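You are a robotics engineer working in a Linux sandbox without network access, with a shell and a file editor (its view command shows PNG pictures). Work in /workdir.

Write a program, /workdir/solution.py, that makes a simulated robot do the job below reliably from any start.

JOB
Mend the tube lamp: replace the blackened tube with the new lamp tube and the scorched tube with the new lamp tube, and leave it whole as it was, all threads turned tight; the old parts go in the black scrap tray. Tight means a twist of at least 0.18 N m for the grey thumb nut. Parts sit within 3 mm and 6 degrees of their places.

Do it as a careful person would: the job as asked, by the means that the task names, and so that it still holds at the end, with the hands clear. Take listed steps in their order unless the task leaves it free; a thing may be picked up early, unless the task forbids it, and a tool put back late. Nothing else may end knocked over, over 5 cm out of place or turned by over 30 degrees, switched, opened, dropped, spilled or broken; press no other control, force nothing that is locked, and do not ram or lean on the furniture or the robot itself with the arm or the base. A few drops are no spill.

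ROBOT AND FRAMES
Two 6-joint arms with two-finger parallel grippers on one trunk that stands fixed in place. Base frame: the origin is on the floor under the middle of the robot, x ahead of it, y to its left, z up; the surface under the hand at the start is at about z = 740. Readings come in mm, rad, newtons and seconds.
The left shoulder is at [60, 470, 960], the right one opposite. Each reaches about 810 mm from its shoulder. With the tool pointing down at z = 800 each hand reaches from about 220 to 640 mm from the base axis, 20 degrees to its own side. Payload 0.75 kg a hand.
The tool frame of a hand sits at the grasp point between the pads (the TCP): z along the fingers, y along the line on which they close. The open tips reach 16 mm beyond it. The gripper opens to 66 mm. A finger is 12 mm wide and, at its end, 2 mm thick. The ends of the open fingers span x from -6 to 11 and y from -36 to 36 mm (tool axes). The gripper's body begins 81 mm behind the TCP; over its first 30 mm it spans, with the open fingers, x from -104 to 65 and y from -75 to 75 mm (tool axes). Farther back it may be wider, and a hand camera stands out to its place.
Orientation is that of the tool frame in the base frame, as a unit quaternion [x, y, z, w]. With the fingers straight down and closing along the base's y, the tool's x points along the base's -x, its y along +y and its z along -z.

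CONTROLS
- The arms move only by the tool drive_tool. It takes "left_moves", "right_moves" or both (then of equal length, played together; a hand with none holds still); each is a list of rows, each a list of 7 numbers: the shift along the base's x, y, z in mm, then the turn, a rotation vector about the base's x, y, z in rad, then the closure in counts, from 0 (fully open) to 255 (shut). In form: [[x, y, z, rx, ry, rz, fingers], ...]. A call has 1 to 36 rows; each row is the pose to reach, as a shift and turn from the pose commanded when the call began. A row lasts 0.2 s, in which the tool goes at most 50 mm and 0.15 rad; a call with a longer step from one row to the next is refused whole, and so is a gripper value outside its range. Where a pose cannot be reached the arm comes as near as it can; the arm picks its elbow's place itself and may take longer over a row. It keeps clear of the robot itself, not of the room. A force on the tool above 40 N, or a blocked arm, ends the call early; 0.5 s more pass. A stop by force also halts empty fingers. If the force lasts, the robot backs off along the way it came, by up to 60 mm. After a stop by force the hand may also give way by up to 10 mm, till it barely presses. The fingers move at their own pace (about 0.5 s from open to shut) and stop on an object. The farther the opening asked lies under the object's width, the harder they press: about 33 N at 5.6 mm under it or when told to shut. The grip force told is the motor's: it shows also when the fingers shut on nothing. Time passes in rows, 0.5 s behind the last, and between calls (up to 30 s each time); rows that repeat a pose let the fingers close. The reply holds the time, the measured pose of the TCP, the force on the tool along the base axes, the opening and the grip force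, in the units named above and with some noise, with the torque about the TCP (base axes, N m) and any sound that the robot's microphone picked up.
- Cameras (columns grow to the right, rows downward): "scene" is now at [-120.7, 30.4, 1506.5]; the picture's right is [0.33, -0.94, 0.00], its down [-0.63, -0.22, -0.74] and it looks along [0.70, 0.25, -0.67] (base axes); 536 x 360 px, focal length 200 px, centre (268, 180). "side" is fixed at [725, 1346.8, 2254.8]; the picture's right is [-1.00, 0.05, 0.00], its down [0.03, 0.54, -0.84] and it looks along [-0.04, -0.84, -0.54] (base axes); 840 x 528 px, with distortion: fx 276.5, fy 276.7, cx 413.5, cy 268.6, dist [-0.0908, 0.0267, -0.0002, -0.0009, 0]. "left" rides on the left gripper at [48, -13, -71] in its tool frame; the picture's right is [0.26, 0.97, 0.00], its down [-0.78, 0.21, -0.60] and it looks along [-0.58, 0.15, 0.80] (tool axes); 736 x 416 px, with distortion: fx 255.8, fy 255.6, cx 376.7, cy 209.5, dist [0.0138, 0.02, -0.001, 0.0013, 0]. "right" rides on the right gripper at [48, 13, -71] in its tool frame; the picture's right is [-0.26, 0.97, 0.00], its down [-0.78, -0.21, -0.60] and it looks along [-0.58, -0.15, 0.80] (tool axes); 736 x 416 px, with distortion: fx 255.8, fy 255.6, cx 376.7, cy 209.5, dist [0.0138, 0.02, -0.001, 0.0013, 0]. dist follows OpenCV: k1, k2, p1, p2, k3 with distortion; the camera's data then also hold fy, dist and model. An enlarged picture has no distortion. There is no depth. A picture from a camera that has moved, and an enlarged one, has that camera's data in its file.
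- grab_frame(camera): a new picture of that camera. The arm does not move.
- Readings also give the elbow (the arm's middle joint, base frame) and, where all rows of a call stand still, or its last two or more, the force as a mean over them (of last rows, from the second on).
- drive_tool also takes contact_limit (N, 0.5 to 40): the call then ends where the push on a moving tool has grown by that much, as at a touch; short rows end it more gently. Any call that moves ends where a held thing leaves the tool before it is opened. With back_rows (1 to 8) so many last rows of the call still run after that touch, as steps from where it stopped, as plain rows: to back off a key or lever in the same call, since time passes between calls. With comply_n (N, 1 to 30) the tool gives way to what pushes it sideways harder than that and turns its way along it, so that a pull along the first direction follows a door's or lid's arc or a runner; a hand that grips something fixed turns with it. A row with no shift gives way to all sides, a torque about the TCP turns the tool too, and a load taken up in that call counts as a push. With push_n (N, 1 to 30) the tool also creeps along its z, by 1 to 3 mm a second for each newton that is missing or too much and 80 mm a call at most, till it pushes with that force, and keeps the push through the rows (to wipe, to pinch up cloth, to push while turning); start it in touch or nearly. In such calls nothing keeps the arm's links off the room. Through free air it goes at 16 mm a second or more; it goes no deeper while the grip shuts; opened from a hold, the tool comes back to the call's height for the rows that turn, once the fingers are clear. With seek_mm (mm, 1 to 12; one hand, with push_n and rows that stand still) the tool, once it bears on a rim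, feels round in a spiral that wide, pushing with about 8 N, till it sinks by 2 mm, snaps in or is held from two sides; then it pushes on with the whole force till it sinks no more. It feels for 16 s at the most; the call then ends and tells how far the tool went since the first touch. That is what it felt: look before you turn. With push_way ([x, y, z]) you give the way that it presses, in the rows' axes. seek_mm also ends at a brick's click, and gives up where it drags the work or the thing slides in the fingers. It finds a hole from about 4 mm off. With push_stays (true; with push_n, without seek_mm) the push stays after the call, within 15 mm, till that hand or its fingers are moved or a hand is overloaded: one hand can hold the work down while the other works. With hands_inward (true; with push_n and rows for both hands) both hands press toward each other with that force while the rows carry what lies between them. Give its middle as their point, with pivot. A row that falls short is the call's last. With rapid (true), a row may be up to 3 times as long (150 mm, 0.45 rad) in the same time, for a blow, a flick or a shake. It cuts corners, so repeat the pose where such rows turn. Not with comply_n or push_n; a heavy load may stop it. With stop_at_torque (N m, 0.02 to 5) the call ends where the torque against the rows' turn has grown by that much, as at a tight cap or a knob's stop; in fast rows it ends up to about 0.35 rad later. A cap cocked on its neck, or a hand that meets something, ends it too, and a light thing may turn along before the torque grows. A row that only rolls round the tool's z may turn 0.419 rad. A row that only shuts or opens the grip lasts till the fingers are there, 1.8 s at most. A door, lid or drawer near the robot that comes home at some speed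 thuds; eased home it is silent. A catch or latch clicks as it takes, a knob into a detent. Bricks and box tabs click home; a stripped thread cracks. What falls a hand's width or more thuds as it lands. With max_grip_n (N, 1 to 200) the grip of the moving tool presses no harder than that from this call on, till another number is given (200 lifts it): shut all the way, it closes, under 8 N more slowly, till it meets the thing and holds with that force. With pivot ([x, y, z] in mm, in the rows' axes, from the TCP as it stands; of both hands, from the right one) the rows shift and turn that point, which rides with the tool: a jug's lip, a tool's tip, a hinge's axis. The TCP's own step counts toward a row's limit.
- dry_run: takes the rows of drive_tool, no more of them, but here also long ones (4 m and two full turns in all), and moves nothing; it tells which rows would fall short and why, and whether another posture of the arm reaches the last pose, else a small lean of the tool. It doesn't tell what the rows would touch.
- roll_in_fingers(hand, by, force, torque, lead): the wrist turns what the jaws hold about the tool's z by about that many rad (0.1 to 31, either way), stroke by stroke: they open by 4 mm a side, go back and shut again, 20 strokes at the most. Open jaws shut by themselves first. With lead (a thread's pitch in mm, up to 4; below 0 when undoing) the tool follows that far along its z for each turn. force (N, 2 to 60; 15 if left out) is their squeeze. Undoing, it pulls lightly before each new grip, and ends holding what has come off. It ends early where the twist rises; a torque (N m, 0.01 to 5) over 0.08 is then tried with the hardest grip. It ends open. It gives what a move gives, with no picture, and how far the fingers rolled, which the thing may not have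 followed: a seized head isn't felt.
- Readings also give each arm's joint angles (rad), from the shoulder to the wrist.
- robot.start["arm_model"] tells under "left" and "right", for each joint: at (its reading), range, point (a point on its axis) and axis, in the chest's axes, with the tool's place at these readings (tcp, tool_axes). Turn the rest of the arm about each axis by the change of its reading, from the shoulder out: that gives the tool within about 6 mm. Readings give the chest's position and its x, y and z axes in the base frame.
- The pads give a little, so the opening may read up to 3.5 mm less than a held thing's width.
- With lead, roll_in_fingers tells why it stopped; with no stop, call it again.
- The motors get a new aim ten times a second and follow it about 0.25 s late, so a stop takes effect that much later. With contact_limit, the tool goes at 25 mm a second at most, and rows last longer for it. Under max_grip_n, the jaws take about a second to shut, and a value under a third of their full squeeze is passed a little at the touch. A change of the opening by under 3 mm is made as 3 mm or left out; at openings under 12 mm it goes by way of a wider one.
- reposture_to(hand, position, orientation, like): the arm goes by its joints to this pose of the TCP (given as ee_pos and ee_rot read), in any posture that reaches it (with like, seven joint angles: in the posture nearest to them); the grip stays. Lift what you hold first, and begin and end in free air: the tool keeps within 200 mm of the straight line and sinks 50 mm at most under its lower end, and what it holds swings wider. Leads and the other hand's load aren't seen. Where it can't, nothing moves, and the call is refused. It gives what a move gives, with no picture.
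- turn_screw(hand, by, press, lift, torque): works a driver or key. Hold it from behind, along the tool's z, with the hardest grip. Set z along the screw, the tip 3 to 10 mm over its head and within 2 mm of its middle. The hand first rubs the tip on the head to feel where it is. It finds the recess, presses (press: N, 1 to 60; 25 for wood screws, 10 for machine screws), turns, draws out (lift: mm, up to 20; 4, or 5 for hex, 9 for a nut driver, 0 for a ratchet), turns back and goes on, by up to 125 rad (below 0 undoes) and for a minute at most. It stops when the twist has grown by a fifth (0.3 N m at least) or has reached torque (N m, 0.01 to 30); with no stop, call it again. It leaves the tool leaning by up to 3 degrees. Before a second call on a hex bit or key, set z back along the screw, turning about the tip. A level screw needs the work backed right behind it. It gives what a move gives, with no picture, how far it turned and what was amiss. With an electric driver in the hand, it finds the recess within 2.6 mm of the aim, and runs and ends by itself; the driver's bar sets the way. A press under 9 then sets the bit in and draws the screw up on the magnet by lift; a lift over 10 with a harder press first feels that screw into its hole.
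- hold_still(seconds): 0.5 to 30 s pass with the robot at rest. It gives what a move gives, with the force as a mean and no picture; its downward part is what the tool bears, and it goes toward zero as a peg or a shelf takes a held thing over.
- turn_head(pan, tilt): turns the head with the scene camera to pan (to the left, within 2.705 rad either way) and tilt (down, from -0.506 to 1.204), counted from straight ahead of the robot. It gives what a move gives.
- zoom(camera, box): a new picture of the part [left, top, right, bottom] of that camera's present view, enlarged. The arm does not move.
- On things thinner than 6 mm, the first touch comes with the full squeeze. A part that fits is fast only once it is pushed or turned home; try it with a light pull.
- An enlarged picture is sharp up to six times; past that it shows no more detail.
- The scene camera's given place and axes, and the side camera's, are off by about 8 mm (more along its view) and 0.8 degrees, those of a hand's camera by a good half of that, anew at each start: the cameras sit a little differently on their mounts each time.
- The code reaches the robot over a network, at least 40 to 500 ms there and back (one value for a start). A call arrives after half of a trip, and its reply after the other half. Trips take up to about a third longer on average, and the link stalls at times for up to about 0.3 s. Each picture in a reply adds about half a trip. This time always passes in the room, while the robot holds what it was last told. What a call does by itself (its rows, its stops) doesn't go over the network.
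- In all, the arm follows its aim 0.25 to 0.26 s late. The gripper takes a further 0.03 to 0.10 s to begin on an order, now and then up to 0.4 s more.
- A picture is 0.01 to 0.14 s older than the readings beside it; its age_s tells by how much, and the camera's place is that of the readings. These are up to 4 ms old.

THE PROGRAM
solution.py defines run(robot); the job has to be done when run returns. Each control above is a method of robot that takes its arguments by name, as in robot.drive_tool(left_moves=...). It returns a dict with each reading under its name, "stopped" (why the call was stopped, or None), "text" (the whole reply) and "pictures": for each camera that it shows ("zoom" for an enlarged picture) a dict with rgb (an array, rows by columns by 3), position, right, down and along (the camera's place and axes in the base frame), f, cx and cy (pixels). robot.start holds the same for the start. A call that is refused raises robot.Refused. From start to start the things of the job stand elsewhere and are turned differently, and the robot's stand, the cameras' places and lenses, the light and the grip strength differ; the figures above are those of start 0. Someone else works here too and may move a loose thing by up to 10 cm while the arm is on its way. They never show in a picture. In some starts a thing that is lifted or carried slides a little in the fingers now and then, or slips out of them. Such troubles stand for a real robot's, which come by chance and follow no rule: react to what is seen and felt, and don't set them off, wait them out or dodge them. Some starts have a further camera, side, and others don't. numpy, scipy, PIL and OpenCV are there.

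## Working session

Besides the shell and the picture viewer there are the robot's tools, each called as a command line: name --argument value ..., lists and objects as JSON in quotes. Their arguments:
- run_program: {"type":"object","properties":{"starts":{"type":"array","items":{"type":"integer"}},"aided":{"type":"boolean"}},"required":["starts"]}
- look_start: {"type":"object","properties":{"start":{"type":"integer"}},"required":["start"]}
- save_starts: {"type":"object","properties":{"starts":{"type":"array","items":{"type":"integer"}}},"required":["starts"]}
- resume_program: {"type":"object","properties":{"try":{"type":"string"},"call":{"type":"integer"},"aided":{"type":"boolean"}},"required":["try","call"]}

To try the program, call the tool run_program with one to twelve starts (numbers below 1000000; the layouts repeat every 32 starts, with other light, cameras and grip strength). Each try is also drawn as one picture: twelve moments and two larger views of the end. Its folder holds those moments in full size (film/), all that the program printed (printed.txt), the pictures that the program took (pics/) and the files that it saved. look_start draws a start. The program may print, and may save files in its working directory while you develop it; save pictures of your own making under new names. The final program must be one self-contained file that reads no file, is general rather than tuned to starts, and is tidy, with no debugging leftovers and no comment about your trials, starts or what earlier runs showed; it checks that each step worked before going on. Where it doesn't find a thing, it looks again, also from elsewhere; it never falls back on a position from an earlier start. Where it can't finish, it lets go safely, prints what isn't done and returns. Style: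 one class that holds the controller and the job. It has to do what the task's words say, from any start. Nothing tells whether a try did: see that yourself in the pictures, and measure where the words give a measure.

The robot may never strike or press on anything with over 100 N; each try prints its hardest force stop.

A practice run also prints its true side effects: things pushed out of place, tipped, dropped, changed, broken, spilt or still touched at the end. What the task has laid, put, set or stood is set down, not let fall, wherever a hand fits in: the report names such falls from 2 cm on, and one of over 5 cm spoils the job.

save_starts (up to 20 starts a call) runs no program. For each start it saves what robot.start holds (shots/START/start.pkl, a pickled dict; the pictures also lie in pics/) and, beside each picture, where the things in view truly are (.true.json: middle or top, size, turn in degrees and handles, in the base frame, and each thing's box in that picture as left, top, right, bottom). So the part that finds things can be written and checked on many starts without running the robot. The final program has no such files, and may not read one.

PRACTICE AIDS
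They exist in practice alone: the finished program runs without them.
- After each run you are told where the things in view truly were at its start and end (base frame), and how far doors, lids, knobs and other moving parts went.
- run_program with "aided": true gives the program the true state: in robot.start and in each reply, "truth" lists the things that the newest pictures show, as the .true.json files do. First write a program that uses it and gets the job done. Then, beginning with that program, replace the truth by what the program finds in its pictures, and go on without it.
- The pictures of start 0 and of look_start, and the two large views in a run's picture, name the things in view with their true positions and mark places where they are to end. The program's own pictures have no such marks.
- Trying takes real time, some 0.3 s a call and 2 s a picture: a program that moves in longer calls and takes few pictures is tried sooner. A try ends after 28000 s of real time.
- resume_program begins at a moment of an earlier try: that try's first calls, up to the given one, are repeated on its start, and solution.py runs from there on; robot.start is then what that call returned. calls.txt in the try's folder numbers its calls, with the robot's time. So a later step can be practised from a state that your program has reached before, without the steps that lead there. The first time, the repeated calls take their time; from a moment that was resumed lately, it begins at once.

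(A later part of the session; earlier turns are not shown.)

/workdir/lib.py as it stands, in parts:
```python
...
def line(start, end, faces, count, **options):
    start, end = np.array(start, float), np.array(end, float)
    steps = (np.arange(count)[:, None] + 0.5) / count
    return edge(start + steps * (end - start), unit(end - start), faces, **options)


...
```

```bash
cd /workdir && grep -h AUDIT runs/062_start330/out.txt | awk '{printf "%s %s %s | %s %s %s %s ;  ", $2,$3,$4,$5,$6,$8,$9; if (NR%3==0) print ""}'; echo; grep -n "tighten\|done up" runs/062_start330/out.txt | cut -c1-150; sed -n 435,500p runs/062_start343/out.txt | grep -v AUDIT| cut -c1-170
```

```text
-1 left 0 | 42.0 -96.0 0 0 ;  -1 gripped 0 | 42.0 -96.0 0 0 ;  -1 undo -8 | 42.0 -96.0 0.244 -0.27 ;  
-1 undo -6 | 42.0 -96.0 0.287 -0.34 ;  -1 undo -4 | 42.0 -96.0 0.24 -0.31 ;  -1 undo -2 | 42.0 -96.0 0.202 -0.23 ;  
-1 undo 0 | 42.0 -96.0 0.092 -0.16 ;  -1 undo 2 | 42.0 -96.0 0.171 -0.19 ;  -1 undo 4 | 42.0 -96.0 0.187 -0.26 ;  
-1 undo 20 | 107.0 -96.0 0.036 -0.09 ;  -1 undo 35 | 122.0 -96.0 0.008 -0.01 ;  -1 undo 50 | 137.0 -96.0 0.035 -0.09 ;  
-1 redo 46 | 133.0 -96.0 0.06 0.03 ;  -1 redo 42 | 129.0 -96.0 0.039 -0.02 ;  -1 redo 38 | 125.0 -96.0 0.017 0.01 ;  
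-1 redo 34 | 121.0 -96.0 0.005 -0.01 ;  -1 redo 30 | 118.0 -96.0 0.046 0.03 ;  -1 redo 26 | 114.0 -96.0 0.06 0.02 ;  
-1 redo 22 | 110.0 -96.0 0.056 0.04 ;  -1 redo 20 | 108.0 -96.0 0.054 0.08 ;  -1 redo 18 | 106.0 -96.0 0.088 0.06 ;  
-1 redo 16 | 103.0 -96.0 -0.022 0.02 ;  -1 redo 14 | 102.0 -96.0 0.039 0.01 ;  -1 redo 12 | 100.0 -96.0 0.01 0.03 ;  
-1 redo 10 | 98.0 -96.0 0.08 0.03 ;  -1 redo 8 | 96.0 -96.0 0.024 0.03 ;  -1 redo 6 | 94.0 -96.0 0.031 0.06 ;  
-1 redo 4 | 92.0 -96.0 0.065 0.03 ;  -1 redo 2 | 90.0 -96.0 0.045 0.05 ;  -1 redo 0 | 88.0 -96.0 0.079 0.06 ;  
-1 redo -2 | 87.0 -96.0 0.095 0.06 ;  -1 redo -4 | 85.0 -96.0 0.111 0.1 ;  -1 redo -6 | 82.0 -96.0 -0.017 -0.03 ;  
-1 redo -8 | 80.0 -96.0 0.026 0.09 ;  -1 redo -10 | 78.0 -96.0 0.006 -0.02 ;  -1 redo -12 | 76.0 -96.0 0.022 -0.03 ;  
-1 redo -14 | 74.0 -96.0 0.011 -0.02 ;  -1 redo -16 | 73.0 -96.0 0.072 0.09 ;  -1 redo -18 | 71.0 -96.0 0.052 0.05 ;  
-1 redo -20 | 69.0 -96.0 0.086 0.01 ;  -1 redo -22 | 67.0 -96.0 0.129 0.05 ;  -1 redo -24 | 65.0 -96.0 0.154 0.09 ;  
-1 redo -26 | 63.0 -96.0 0.125 0.05 ;  -1 redo -28 | 61.0 -96.0 0.096 0.08 ;  -1 redo -30 | 59.0 -96.0 0.112 0.09 ;  
-1 redo -32 | 58.0 -96.0 0.173 0.13 ;  -1 redo -34 | 56.0 -96.0 0.199 0.21 ;  -1 redo -36 | 54.0 -96.0 0.215 0.23 ;  
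-1 redo -38 | 53.0 -96.0 0.258 0.22 ;  1 left 0 | 53.0 -96.0 0 0 ;  1 gripped 0 | 54.0 -95.0 0 0 ;  
1 undo -8 | 54.0 -95.0 0.054 0.01 ;  1 undo -6 | 54.0 -95.0 0.034 -0.04 ;  1 undo -4 | 54.0 -95.0 0.005 0.0 ;  
1 undo -2 | 54.0 -95.0 0.031 0.0 ;  1 undo 0 | 54.0 -95.0 -0.034 -0.04 ;  1 undo 2 | 54.0 -95.0 0.027 -0.04 ;  
1 undo 4 | 54.0 -95.0 0.106 -0.11 ;  1 undo 20 | 54.0 -95.0 0.084 -0.06 ;  1 undo 35 | 55.0 -94.0 0.067 -0.02 ;  
1 undo 50 | 55.0 -94.0 0.025 -0.03 ;  1 redo 46 | 55.0 -94.0 0.036 0.07 ;  1 redo 42 | 55.0 -94.0 0.051 -0.02 ;  
1 redo 38 | 55.0 -94.0 0.03 0.05 ;  1 redo 34 | 55.0 -94.0 0.017 0.01 ;  1 redo 30 | 55.0 -94.0 -0.004 0.0 ;  
1 redo 26 | 55.0 -94.0 -0.007 -0.03 ;  1 redo 22 | 55.0 -94.0 -0.01 -0.02 ;  1 redo 20 | 55.0 -94.0 -0.003 0.01 ;  
1 redo 18 | 55.0 -94.0 -0.041 -0.02 ;  1 redo 16 | 55.0 -94.0 -0.042 0.01 ;  1 redo 14 | 55.0 -94.0 0.01 0.02 ;  
1 redo 12 | 55.0 -94.0 -0.01 0.02 ;  1 redo 10 | 55.0 -94.0 -0.029 0.0 ;  1 redo 8 | 55.0 -94.0 0.005 0.03 ;  
1 redo 6 | 55.0 -94.0 0.03 0.02 ;  1 redo 4 | 55.0 -94.0 0.029 0.05 ;  1 redo 2 | 55.0 -94.0 0.018 0.04 ;  
1 redo 0 | 55.0 -94.0 -0.02 0.01 ;  1 redo -2 | 55.0 -94.0 0.059 0.06 ;  1 redo -4 | 55.0 -94.0 -0.032 0.04 ;  
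1 redo -6 | 55.0 -94.0 -0.007 0.02 ;  1 redo -8 | 55.0 -94.0 0.009 0.0 ;  1 redo -10 | 55.0 -94.0 0.026 0.0 ;  
1 redo -12 | 55.0 -94.0 -0.003 0.07 ;  1 redo -14 | 55.0 -94.0 0.076 0.08 ;  1 redo -16 | 55.0 -94.0 -0.025 -0.01 ;  
1 redo -18 | 55.0 -94.0 -0.008 0.06 ;  1 redo -20 | 55.0 -94.0 0.008 0.09 ;  1 redo -22 | 55.0 -94.0 0.033 -0.01 ;  
1 redo -24 | 55.0 -94.0 0.005 0.03 ;  1 redo -26 | 55.0 -94.0 0.066 0.06 ;  1 redo -28 | 55.0 -94.0 0.038 0.04 ;  
1 redo -30 | 55.0 -94.0 -0.0 0.07 ;  1 redo -32 | 55.0 -94.0 0.016 0.03 ;  1 redo -34 | 55.0 -94.0 0.015 0.07 ;  
1 redo -36 | 55.0 -94.0 0.031 0.04 ;  1 redo -38 | 55.0 -94.0 0.012 0.06 ;  
327:[630] l done up 4.57 twist -0.01 t=1228 p=[-2.   0.1 24.7] F=[ 4.4 -4.2  0.6] Tz=0.01 w=25.3 f=9.4
329:[637] l done up 3.64 twist 0.01 t=1243 p=[-2.3 -1.  22.3] F=[ 4.4 -3.9 -1.8] Tz=0.01 w=25.1 f=9.4
331:[644] l done up 2.72 twist -0.01 t=1257 p=[-3.1 -0.6 20.6] F=[ 2.  -2.4 -0.7] Tz=0.03 w=24.8 f=10.0
333:[651] l done up 1.79 twist 0.07 t=1271 p=[-3.9 -0.2 18.7] F=[ 4.6 -3.7 -0.1] Tz=0.05 w=24.8 f=9.8
335:[658] l done up 0.86 twist -0.03 t=1285 p=[-2.3 -0.  19.3] F=[ 6.5 -4.9 -2.7] Tz=0.01 w=24.8 f=9.7
337:[665] l done up -0.07 twist 0.08 t=1300 p=[ 1.1  0.3 20.1] F=[ 7.8 -6.2  0.7] Tz=0.19 w=23.0 f=9.5
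342:[680] l tighten 8.0 twist 0.26 idle 0.00 t=1326 p=[ 1.6  0.2 18.8] F=[ 5.2 -4.1 -1.1] Tz=0.34 w=24.8 f=33.1
343:[681] l tighten 6.0 twist 0.32 idle 0.00 t=1328 p=[ 1.6  0.2 18.8] F=[ 4.3 -4.2  0.3] Tz=0.29 w=24.8 f=33.5
344:[682] l tighten 4.0 twist 0.32 idle 0.00 t=1329 p=[ 1.3  0.1 18.8] F=[ 3.5 -3.1  0.7] Tz=0.3 w=24.8 f=33.4
345:[683] l tighten 2.0 twist 0.19 idle 0.00 t=1330 p=[ 0.9  0.3 18.9] F=[ 2.6 -2.8 -0.3] Tz=0.23 w=24.6 f=33.0
346:[684] l tighten 0.0 twist 0.14 idle 0.00 t=1331 p=[ 1.2  0.2 18.9] F=[ 3.6 -4.2  0.9] Tz=0.2 w=24.6 f=32.9
347:[685] l tighten -2.0 twist 0.16 idle 0.00 t=1332 p=[ 1.4  0.3 18.9] F=[ 5.1 -4.1 -0.2] Tz=0.2 w=24.4 f=33.4
348:[686] l tighten -4.0 twist 0.22 idle 0.00 t=1334 p=[ 1.3  0.2 19. ] F=[ 1.7 -1.4 -2.4] Tz=0.22 w=24.4 f=33.0
349:[687] l tighten -6.0 twist 0.26 idle 0.00 t=1335 p=[ 1.3  0.2 19. ] F=[ 1.5 -0.5 -0.9] Tz=0.3 w=24.2 f=32.4
350:[688] l tighten -8.0 twist 0.30 idle 0.00 t=1336 p=[ 1.1  0.2 19. ] F=[-1.3  1.7 -1.1] Tz=0.3 w=24.2 f=33.3
351:[689] l tighten -10.0 twist 0.32 idle 0.00 t=1337 p=[ 1.2  0.1 19. ] F=[ 1.2  0.3 -1.9] Tz=0.34 w=24.2 f=32.8
352:[690] l tighten -12.0 twist 0.35 idle 0.00 t=1338 p=[ 1.2  0.1 19. ] F=[ 1.5 -1.4 -1.1] Tz=0.38 w=24.2 f=33.5
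374:[740] l done up 4.57 twist 0.06 t=1422 p=[-3.3 -0.7 23.2] F=[ 4.  -6.5  0.2] Tz=0.01 w=24.8 f=9.8
376:[747] l done up 3.64 twist 0.03 t=1437 p=[-3.  -0.8 20.1] F=[  7.  -11.8  -2.9] Tz=0.0 w=24.8 f=9.9
378:[753] l done up 2.72 twist 0.01 t=1450 p=[-1.4 -0.5 22.5] F=[ 0.9 -2.9 -0.2] Tz=0.03 w=24.8 f=9.8
380:[761] l done up 1.79 twist 0.07 t=1465 p=[-0.7 -0.6 23.1] F=[  6.4 -12.   -0.3] Tz=0.02 w=24.6 f=9.9
382:[768] l done up 0.86 twist 0.03 t=1479 p=[-2.1 -0.7 19.6] F=[ 3.  -7.5 -1.4] Tz=0.07 w=24.8 f=9.5
384:[774] l done up -0.07 twist 0.04 t=1493 p=[-1.9 -1.6 19.3] F=[-0.1 -3.3 -1.2] Tz=0.08 w=21.9 f=9.8
389:[788] l tighten 8.0 twist 0.21 idle 0.04 t=1516 p=[ 0.6  0.6 16.7] F=[-3.   3.5 -1.3] Tz=0.23 w=24.6 f=32.7
390:[789] l tighten 6.0 twist 0.13 idle 0.04 t=1517 p=[ 0.5  0.5 16.7] F=[-3.9  6.2 -0.6] Tz=0.2 w=24.6 f=33.3
391:[790] l tighten 4.0 twist 0.11 idle 0.04 t=1518 p=[ 0.6  0.4 16.8] F=[ 5.4 -9.6 -4. ] Tz=0.18 w=24.4 f=32.5
392:[791] l tighten 2.0 twist 0.21 idle 0.04 t=1520 p=[ 0.6  0.4 16.9] F=[ 5.3 -9.6 -3.7] Tz=0.22 w=24.4 f=32.8
393:[792] l tighten 0.0 twist 0.27 idle 0.04 t=1521 p=[ 0.6  0.4 16.9] F=[ 2.7 -5.1 -3.8] Tz=0.34 w=24.2 f=33.2
394:[793] l tighten -2.0 twist 0.28 idle 0.04 t=1522 p=[ 0.6  0.4 16.9] F=[ 1.9 -4.1 -3.8] Tz=0.36 w=24.2 f=32.9
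395:[794] l tighten -4.0 twist 0.28 idle 0.04 t=1523 p=[ 0.6  0.4 16.9] F=[ 2.5 -2.8 -4.3] Tz=0.35 w=24.2 f=32.5
396:[795] l tighten -6.0 twist 0.36 idle 0.04 t=1524 p=[ 0.5  0.3 16.8] F=[ 0.9 -0.3 -5.7] Tz=0.39 w=24.2 f=33.3
397:[796] l tighten -8.0 twist 0.38 idle 0.04 t=1526 p=[ 0.3  0.3 16.9] F=[ 0.  -0.1 -3.5] Tz=0.47 w=24.2 f=32.9
398:[797] l tighten -10.0 twist 0.42 idle 0.04 t=1527 p=[ 0.8  0.3 16.8] F=[ 3.5 -4.  -4.8] Tz=0.5 w=24.2 f=32.7
  [791] l refine lamp share 0.83 sup 50 sc 30 cov 0.14 sp 1.0 moved [ 0.   0.3 -1.3] [-0.2  0.2 -0. ]
[795] l done up 4.57 twist 0.06 t=1861 p=[-2.6 -0.8 21.1] F=[  8.5 -12.6  -0.8] Tz=0.04 w=25.4 f=9.0
  [798] l refine lamp share 0.87 sup 52 sc 32 cov 0.14 sp 1.0 moved [-0.5 -0.1  0.1] [-0. -0. -0.]
[801] l done up 3.64 twist 0.05 t=1877 p=[-1.3 -1.  22.3] F=[  6.5 -10.9  -0.8] Tz=0.04 w=25.4 f=9.5
  [804] l refine lamp share 0.87 sup 52 sc 32 cov 0.14 sp 1.0 moved [ 0.7  0.  -0.1] [0. 0. 0.]
[807] l done up 2.72 twist 0.05 t=1893 p=[-2.1 -0.6 21.7] F=[ 4.7 -8.9  0.5] Tz=0.0 w=25.1 f=10.0
  [810] l refine lamp share 0.89 sup 54 sc 34 cov 0.15 sp 1.0 moved [-0.5  0.2 -0. ] [ 0.  -0.   0.1]
[814] l done up 1.79 twist 0.05 t=1910 p=[-2.5 -1.6 20.5] F=[  6.9 -11.5   0.2] Tz=0.04 w=24.8 f=10.0
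  [817] l refine lamp share 0.87 sup 52 sc 31 cov 0.14 sp 1.0 moved [ 0.7  0.3 -0.4] [-0.   0.1  0. ]
[820] l done up 0.86 twist 0.05 t=1926 p=[-2.  -0.8 20.3] F=[  7.2 -10.5   0.1] Tz=0.05 w=24.8 f=9.6
  [823] l refine lamp share 0.87 sup 52 sc 33 cov 0.14 sp 1.0 moved [-0.  -0.   0.4] [-0.  -0.1 -0.1]
[827] l done up -0.07 twist 0.04 t=1944 p=[-4.6 -8.4 19.4] F=[-0.5 -1.2  1.6] Tz=0.07 w=14.9 f=8.3
  [834] l fix lamp share 0.86 sup 162 sc 100 cov 0.45 sp 0.1 moved [ 5.8  5.5 -0.2] [-0.  -0.1  3.3]
  [836] l fix lamp share 0.73 sup 95 sc 54 cov 0.26 sp 0.4 moved [ 1.  -0.3  0.9] [-0.2 -0.3 -0.1]
  [838] l fix lamp share 0.88 sup 97 sc 53 cov 0.27 sp 0.9 moved [ 1.7 -6.7  5.3] [-0.9  0.1  0.5]
[841] l closed in t=1976 p=[ 0.9 -0.3 -0.2] F=[-8.  12.  -0.1] Tz=0.01 w=43.9 f=0.0
[844] l tighten 8.0 twist 0.26 idle 0.00 t=1981 p=[ 1.1  1.8 17.6] F=[-7.5 12.2 -0.9] Tz=0.3 w=23.1 f=32.7
[845] l tighten 6.0 twist 0.34 idle 0.00 t=1983 p=[ 1.   1.9 17.7] F=[  7.4 -12.    1.4] Tz=0.37 w=23.1 f=33.0
[846] l tighten 4.0 twist 0.34 idle 0.00 t=1985 p=[ 0.7  2.  17.7] F=[ 7.6 -9.9  1.4] Tz=0.36 w=23.1 f=33.2
    <847> stopped in row 3 (left hand): the held thing left the tool; the commanded pose is now the measured one
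Trying again: the left arm was stopped
  [862] l fix lamp share 0.91 sup 156 sc 98 cov 0.44 sp 0.3 moved [ 3.5 10.9 -5.7] [ 1.2 -0.   1.9]
  [864] l fix lamp share 0.81 sup 88 sc 56 cov 0.24 sp 0.5 moved [-0.3  0.7 -0.9] [0.1 0.2 0.2]
  [866] l fix lamp share 0.83 sup 74 sc 46 cov 0.21 sp 0.8 moved [ 0.4 -0.2  0.2] [-0.1  0.   0. ]
[868] l closed in t=2034 p=[0.2 0.4 0.1] F=[ 1.7 -2.5 -2.2] Tz=-0.01 w=44.2 f=0.0
  [870] l refine lamp share 0.76 sup 48 sc 27 cov 0.13 sp 1.0 moved [0.6 1.5 0.5] [ 0.  -0.2  0. ]
    <876> stopped in row 7 (left hand): the held thing left the tool; the commanded pose is now the measured one
  [884] l fix lamp share 0.85 sup 154 sc 95 cov 0.43 sp 0.1 moved [ 3.7  3.4 -0.1] [-0.   0.1  2.2]
  [886] l fix lamp share 0.88 sup 108 sc 71 cov 0.30 sp 0.3 moved [0.1 0.1 0. ] [-0.1  0.   0. ]
  [888] l fix lamp share 0.85 sup 89 sc 56 cov 0.25 sp 0.8 moved [-0.1 -0.  -0.4] [0.1 0.1 0.1]
[890] l closed in t=2078 p=[-0.5  0.8  1.3] F=[  6.7 -12.2  -1.2] Tz=-0.01 w=43.6 f=0.0
[893] l tighten 8.0 twist 0.11 idle 0.00 t=2083 p=[ 0.9 -0.2 17.8] F=[ 2.2 -1.7  3.8] Tz=0.17 w=24.4 f=32.5
[894] l tighten 6.0 twist 0.20 idle 0.00 t=2085 p=[ 0.9 -0.1 17.9] F=[  7.8 -13.   -0.3] Tz=0.21 w=24.4 f=32.9
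[895] l tighten 4.0 twist 0.21 idle 0.00 t=2086 p=[ 0.6  0.4 19.7] F=[ 3.2 -4.4 -5.4] Tz=0.21 w=24.1 f=33.3
[896] l tighten 2.0 twist 0.33 idle 0.00 t=2088 p=[ 0.3 -0.2 18.4] F=[  7.3 -11.    0. ] Tz=0.33 w=24.1 f=33.1
[897] l tighten 0.0 twist 0.35 idle 0.00 t=2090 p=[ 0.4  0.1 19.8] F=[ 1.5 -4.5 -5.4] Tz=0.39 w=24.1 f=33.2
[898] l tighten -2.0 twist 0.43 idle 0.00 t=2091 p=[ 0.  -0.2 18.5] F=[  7.3 -11.8   1.9] Tz=0.44 w=24.1 f=33.0
CHECKPOINT close_up 902 2103.6
  [905] l fix lamp share 0.87 sup 126 sc 83 cov 0.33 sp 0.2 moved [-0.2 -0.5  0.1] [-0.1 -0.2 -0. ]
  [907] l fix lamp share 0.88 sup 98 sc 63 cov 0.26 sp 0.2 moved [-0.3 -0.4 -0.3] [-0.   0.1  0. ]
  [909] l fix lamp share 0.87 sup 92 sc 58 cov 0.24 sp 0.1 moved [0.6 0.4 0.6] [ 0.1 -0.2  0.1]
[910] l closed in t=2120 p=[-0.1 -0.  -1.3] F=[-1.1  0.9  2. ] Tz=-0.05 w=40.3 f=0.0
[911] l grasped hood t=2122 p=[ -3.4  -0.  136.3] F=[0.9 0.5 4.1] Tz=-0.09 w=17.5 f=32.5
[912] l unloaded t=2124 p=[ 0.5  1.7 -2.4] F=[ -4.2   3.2 -14.3] Tz=-0.01 w=17.5 f=33.0
[913] l dragged 2.6 t=2129 p=[17.1 -5.9  2.7] F=[ 11.1 -13.6 -10.1] Tz=-0.23 w=17.5 f=33.0
[914] l dragged 3.1 t=2132 p=[ 9.9 -2.3  1.5] F=[  4.8  -9.5 -10.5] Tz=-0.43 w=17.5 f=33.2
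[915] l dragged 1.7 t=2134 p=[ 2.  -0.3 -0.2] F=[  0.7  -6.4 -11.7] Tz=-0.5 w=17.5 f=32.2
  [920] l refine lamp share 0.88 sup 129 sc 85 cov 0.34 sp 0.2 moved [-0.3 -0.2 -0.9] [-0.4  0.5 -1.8]
CHECKPOINT put_lamp_home 921 2148.2
The lamp is mended.
  [924] l fix lamp share 0.94 sup 85 sc 58 cov 0.24 sp 0.6 moved [-0.2 -0.2 -0.3] [-0.   0.1  0.1]
  [926] l fix lamp share 0.91 sup 63 sc 43 cov 0.17 sp 0.7 moved [-0.2  0.8  0.1] [ 0.   0.1 -0.1]
  [928] l fix lamp share 0.89 sup 57 sc 38 cov 0.16 sp 1.2 moved [ 0.4 -0.2 -0.3] [-0.1 -0.1  0. ]
[930] l closed in t=2165 p=[0.2 0.9 0.2] F=[0.9 0.4 0.9] Tz=0.0 w=43.6 f=0.1
```

```bash
cd /workdir && cat > t98.py <<'EOF'
import glob, numpy as np, cv2
W,H=330,200
sheet=np.full((H*6,W*4,3),255,np.uint8); k=0
for f in sorted(glob.glob('runs/062_start*/out.txt')):
    rows=[l.split()[1:] for l in open(f) if l.startswith('AUDIT')]
    for side in ('-1','1'):
        im=sheet[(k//4)*H:(k//4+1)*H,(k%4)*W:(k%4+1)*W]; k+=1
        cv2.rectangle(im,(0,0),(W-1,H-1),(0,0,0)); cv2.putText(im,f'{f[14:17]} {side}',(240,18),0,.5,(0,0,0))
        R=[r for r in rows if r[0]==side and 'None' not in r]
        if not R: print(f,side,'none'); continue
        ang=lambda r:(float(r[3])-float(r[4]))
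        a0=ang(R[0]); rel=lambda r:(ang(r)-a0+60)%180-60
        U=np.array([[rel(r),abs(float(r[7]))] for r in R if r[1]=='undo']); D=np.array([[rel(r),abs(float(r[7]))] for r in R if r[1]=='redo'])
        P=lambda a,t:(int(50+3*a),int(H-10-300*t))
        cv2.line(im,P(0,0),P(0,.6),(0,160,0)); cv2.line(im,P(-15,.18),P(90,.18),(160,160,160))
        for a,t in U: cv2.circle(im,P(a,t),3,(255,0,0),-1)
        for a,t in D: cv2.circle(im,P(a,t),3,(0,0,255),-1)
        d=D[D[:,1]>0.13]
        if len(d)<3 or np.ptp(D[:,0])<15: print(f[14:17],side,'audit did not turn the nut'); continue
        idle=np.median(D[D[:,0]>36,1]) if (D[:,0]>36).any() else .04
        at=np.median(d[:,1]+0.018*d[:,0])
        print(f[14:17],f'{side:>2} z={R[0][5]} idle {idle:.2f} torque at the angle it was left at {at-idle:.2f}')
cv2.imwrite('v/a.png',sheet)
EOF
python3 t98.py
```

```text
322 -1 z=855.0 idle 0.04 torque at the angle it was left at 0.39
322  1 z=855.0 idle 0.05 torque at the angle it was left at 0.37
323 -1 z=855.0 idle 0.05 torque at the angle it was left at 0.31
323  1 z=855.0 idle 0.07 torque at the angle it was left at 0.31
325 -1 z=855.0 idle 0.07 torque at the angle it was left at 0.29
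325  1 z=855.0 idle 0.05 torque at the angle it was left at 0.33
326 -1 z=855.0 idle 0.08 torque at the angle it was left at 0.30
326  1 z=855.0 idle 0.02 torque at the angle it was left at 0.39
330 -1 z=855.0 idle 0.03 torque at the angle it was left at 0.42
330 1 audit did not turn the nut
331 -1 z=855.0 idle 0.01 torque at the angle it was left at 0.39
331  1 z=855.0 idle 0.00 torque at the angle it was left at 0.43
337 -1 z=855.0 idle 0.03 torque at the angle it was left at 0.31
337 1 audit did not turn the nut
338 -1 z=855.0 idle 0.06 torque at the angle it was left at 0.26
338  1 z=855.0 idle 0.02 torque at the angle it was left at 0.39
341 -1 z=855.0 idle 0.03 torque at the angle it was left at 0.33
341  1 z=855.0 idle 0.03 torque at the angle it was left at 0.33
343 -1 z=855.0 idle 0.06 torque at the angle it was left at 0.31
343  1 z=855.0 idle 0.05 torque at the angle it was left at 0.36
344 -1 z=855.0 idle 0.07 torque at the angle it was left at 0.35
344 1 audit did not turn the nut
348 -1 z=855.0 idle 0.03 torque at the angle it was left at 0.42
348 1 audit did not turn the nut
```

View /workdir/v/a.png

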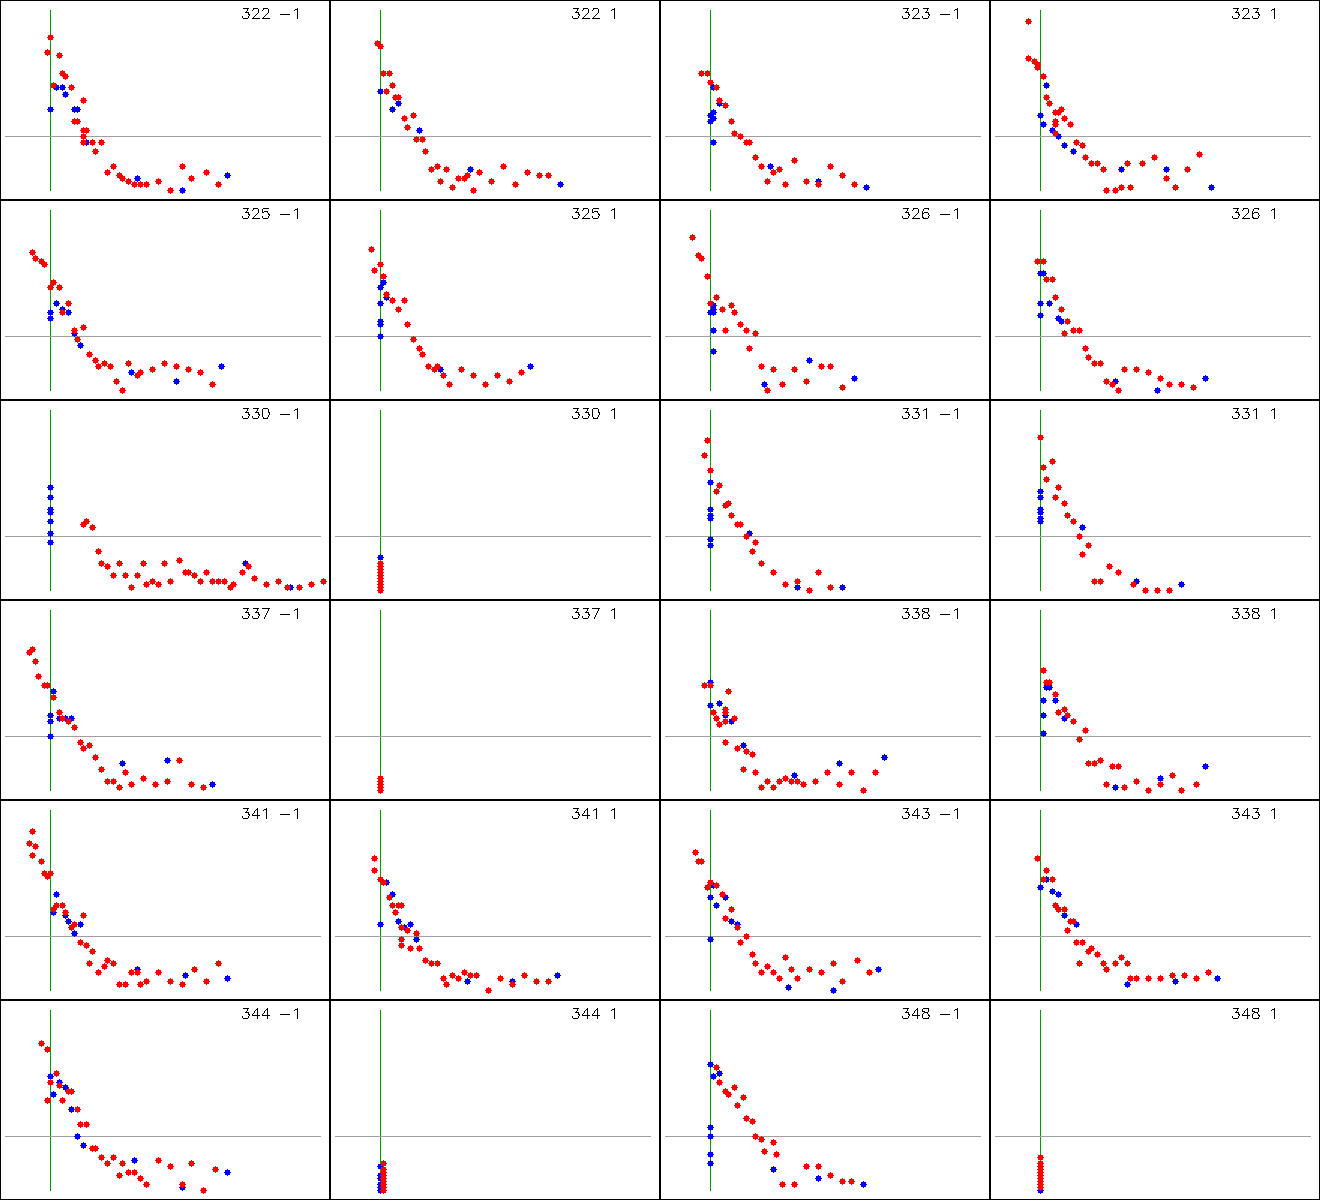

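```bash
cd /workdir && for s in 330 337 344 348; do echo == $s; grep -B3 "AUDIT 1 left" runs/062_start$s/out.txt | cut -c1-170; grep " tighten " runs/062_start$s/out.txt | tail -2 | cut -c1-140; done; cmp solution.py final_v1.py && echo "final in place"
```

```text
== 330
  [935] l fix lamp share 0.91 sup 62 sc 38 cov 0.17 sp 0.8 moved [ 0.2 -0.8  0.5] [0.  0.  0.1]
  [937] l fix lamp share 0.84 sup 42 sc 26 cov 0.11 sp 1.0 moved [-0.3  0.5 -0.6] [ 0.  -0.2  0. ]
[938] l closed in t=1673 p=[ 0.5 -0.1  0.9] F=[-6.2 10.  -0.8] Tz=-0.04 w=44.6 f=0.0
AUDIT 1 left 0 53.0 -96.0 855.0 0 0
[796] l tighten -8.0 twist 0.38 idle 0.04 t=1526 p=[ 0.3  0.3 16.9] F=[ 0.  -0.1 -3.5] Tz=0.47 w=24.2 f=32.9
[797] l tighten -10.0 twist 0.42 idle 0.04 t=1527 p=[ 0.8  0.3 16.8] F=[ 3.5 -4.  -4.8] Tz=0.5 w=24.2 f=32.7
== 337
  [898] r fix lamp share 0.78 sup 91 sc 52 cov 0.26 sp 1.3 moved [-0.1 -0.5  1.3] [-0.2 -0.1 -0.1]
  [900] r fix lamp share 0.86 sup 106 sc 62 cov 0.29 sp 1.3 moved [ 0.1  2.4 -1.8] [ 0.2 -0.   0.1]
[901] r closed in t=1631 p=[ 0.4  0.5 -1. ] F=[ -9.9 -10.2  -0.2] Tz=-0.01 w=44.2 f=0.2
AUDIT 1 left 0 60.0 -79.0 855.0 0 0
[781] r tighten -10.0 twist 0.35 idle 0.00 t=1495 p=[ 2.3 -1.5 19.9] F=[-4.  -8.6 -0.9] Tz=0.35 w=24.4 f=33.0
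[782] r tighten -12.0 twist 0.36 idle 0.00 t=1496 p=[ 2.3 -1.6 20. ] F=[ 9.3 10.6  0.6] Tz=0.37 w=24.4 f=33.1
== 344
  [903] l fix lamp share 0.91 sup 92 sc 62 cov 0.25 sp 0.4 moved [-0.3  0.2  0.8] [ 0.1 -0.2 -0.1]
  [905] l fix lamp share 0.93 sup 75 sc 49 cov 0.20 sp 0.4 moved [-0.3 -0.1 -0.2] [-0.1  0.3  0. ]
[911] l closed in t=1625 p=[ 1.1 -0.5  1.7] F=[-1.8  2.1  1.1] Tz=-0.04 w=44.2 f=0.0
AUDIT 1 left 0 60.0 -81.0 855.0 0 0
[782] l tighten -8.0 twist 0.31 idle 0.00 t=1483 p=[ 1.4 -0.7 18.7] F=[-1.2  0.3  2.9] Tz=0.29 w=24.1 f=32.5
[783] l tighten -10.0 twist 0.34 idle 0.00 t=1485 p=[ 1.4 -0.8 18.7] F=[-2.4  0.3  0. ] Tz=0.35 w=24.1 f=33.3
== 348
  [989] l fix lamp share 0.91 sup 86 sc 58 cov 0.22 sp 0.8 moved [ 2.1  6.7 -0.5] [0.1 0.  0.5]
  [991] l fix lamp share 0.93 sup 77 sc 53 cov 0.20 sp 0.9 moved [-1.5 -2.4  0.7] [-0.5  0.  -0.9]
[992] l closed in t=1946 p=[ 1.4 -0.3  0.6] F=[ 8.4 -8.  -1.6] Tz=-0.02 w=44.5 f=0.0
AUDIT 1 left 0 117.0 -40.0 855.0 0 0
[849] l tighten 2.0 twist 0.35 idle 0.03 t=1733 p=[ 1.2 -0.  19.4] F=[  4.3 -10.8   0.9] Tz=0.42 w=24.6 f=33.3
[850] l tighten 0.0 twist 0.39 idle 0.03 t=1734 p=[ 1.3 -0.1 19.4] F=[  5.  -12.2   0.2] Tz=0.39 w=24.6 f=32.9
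final in place
```

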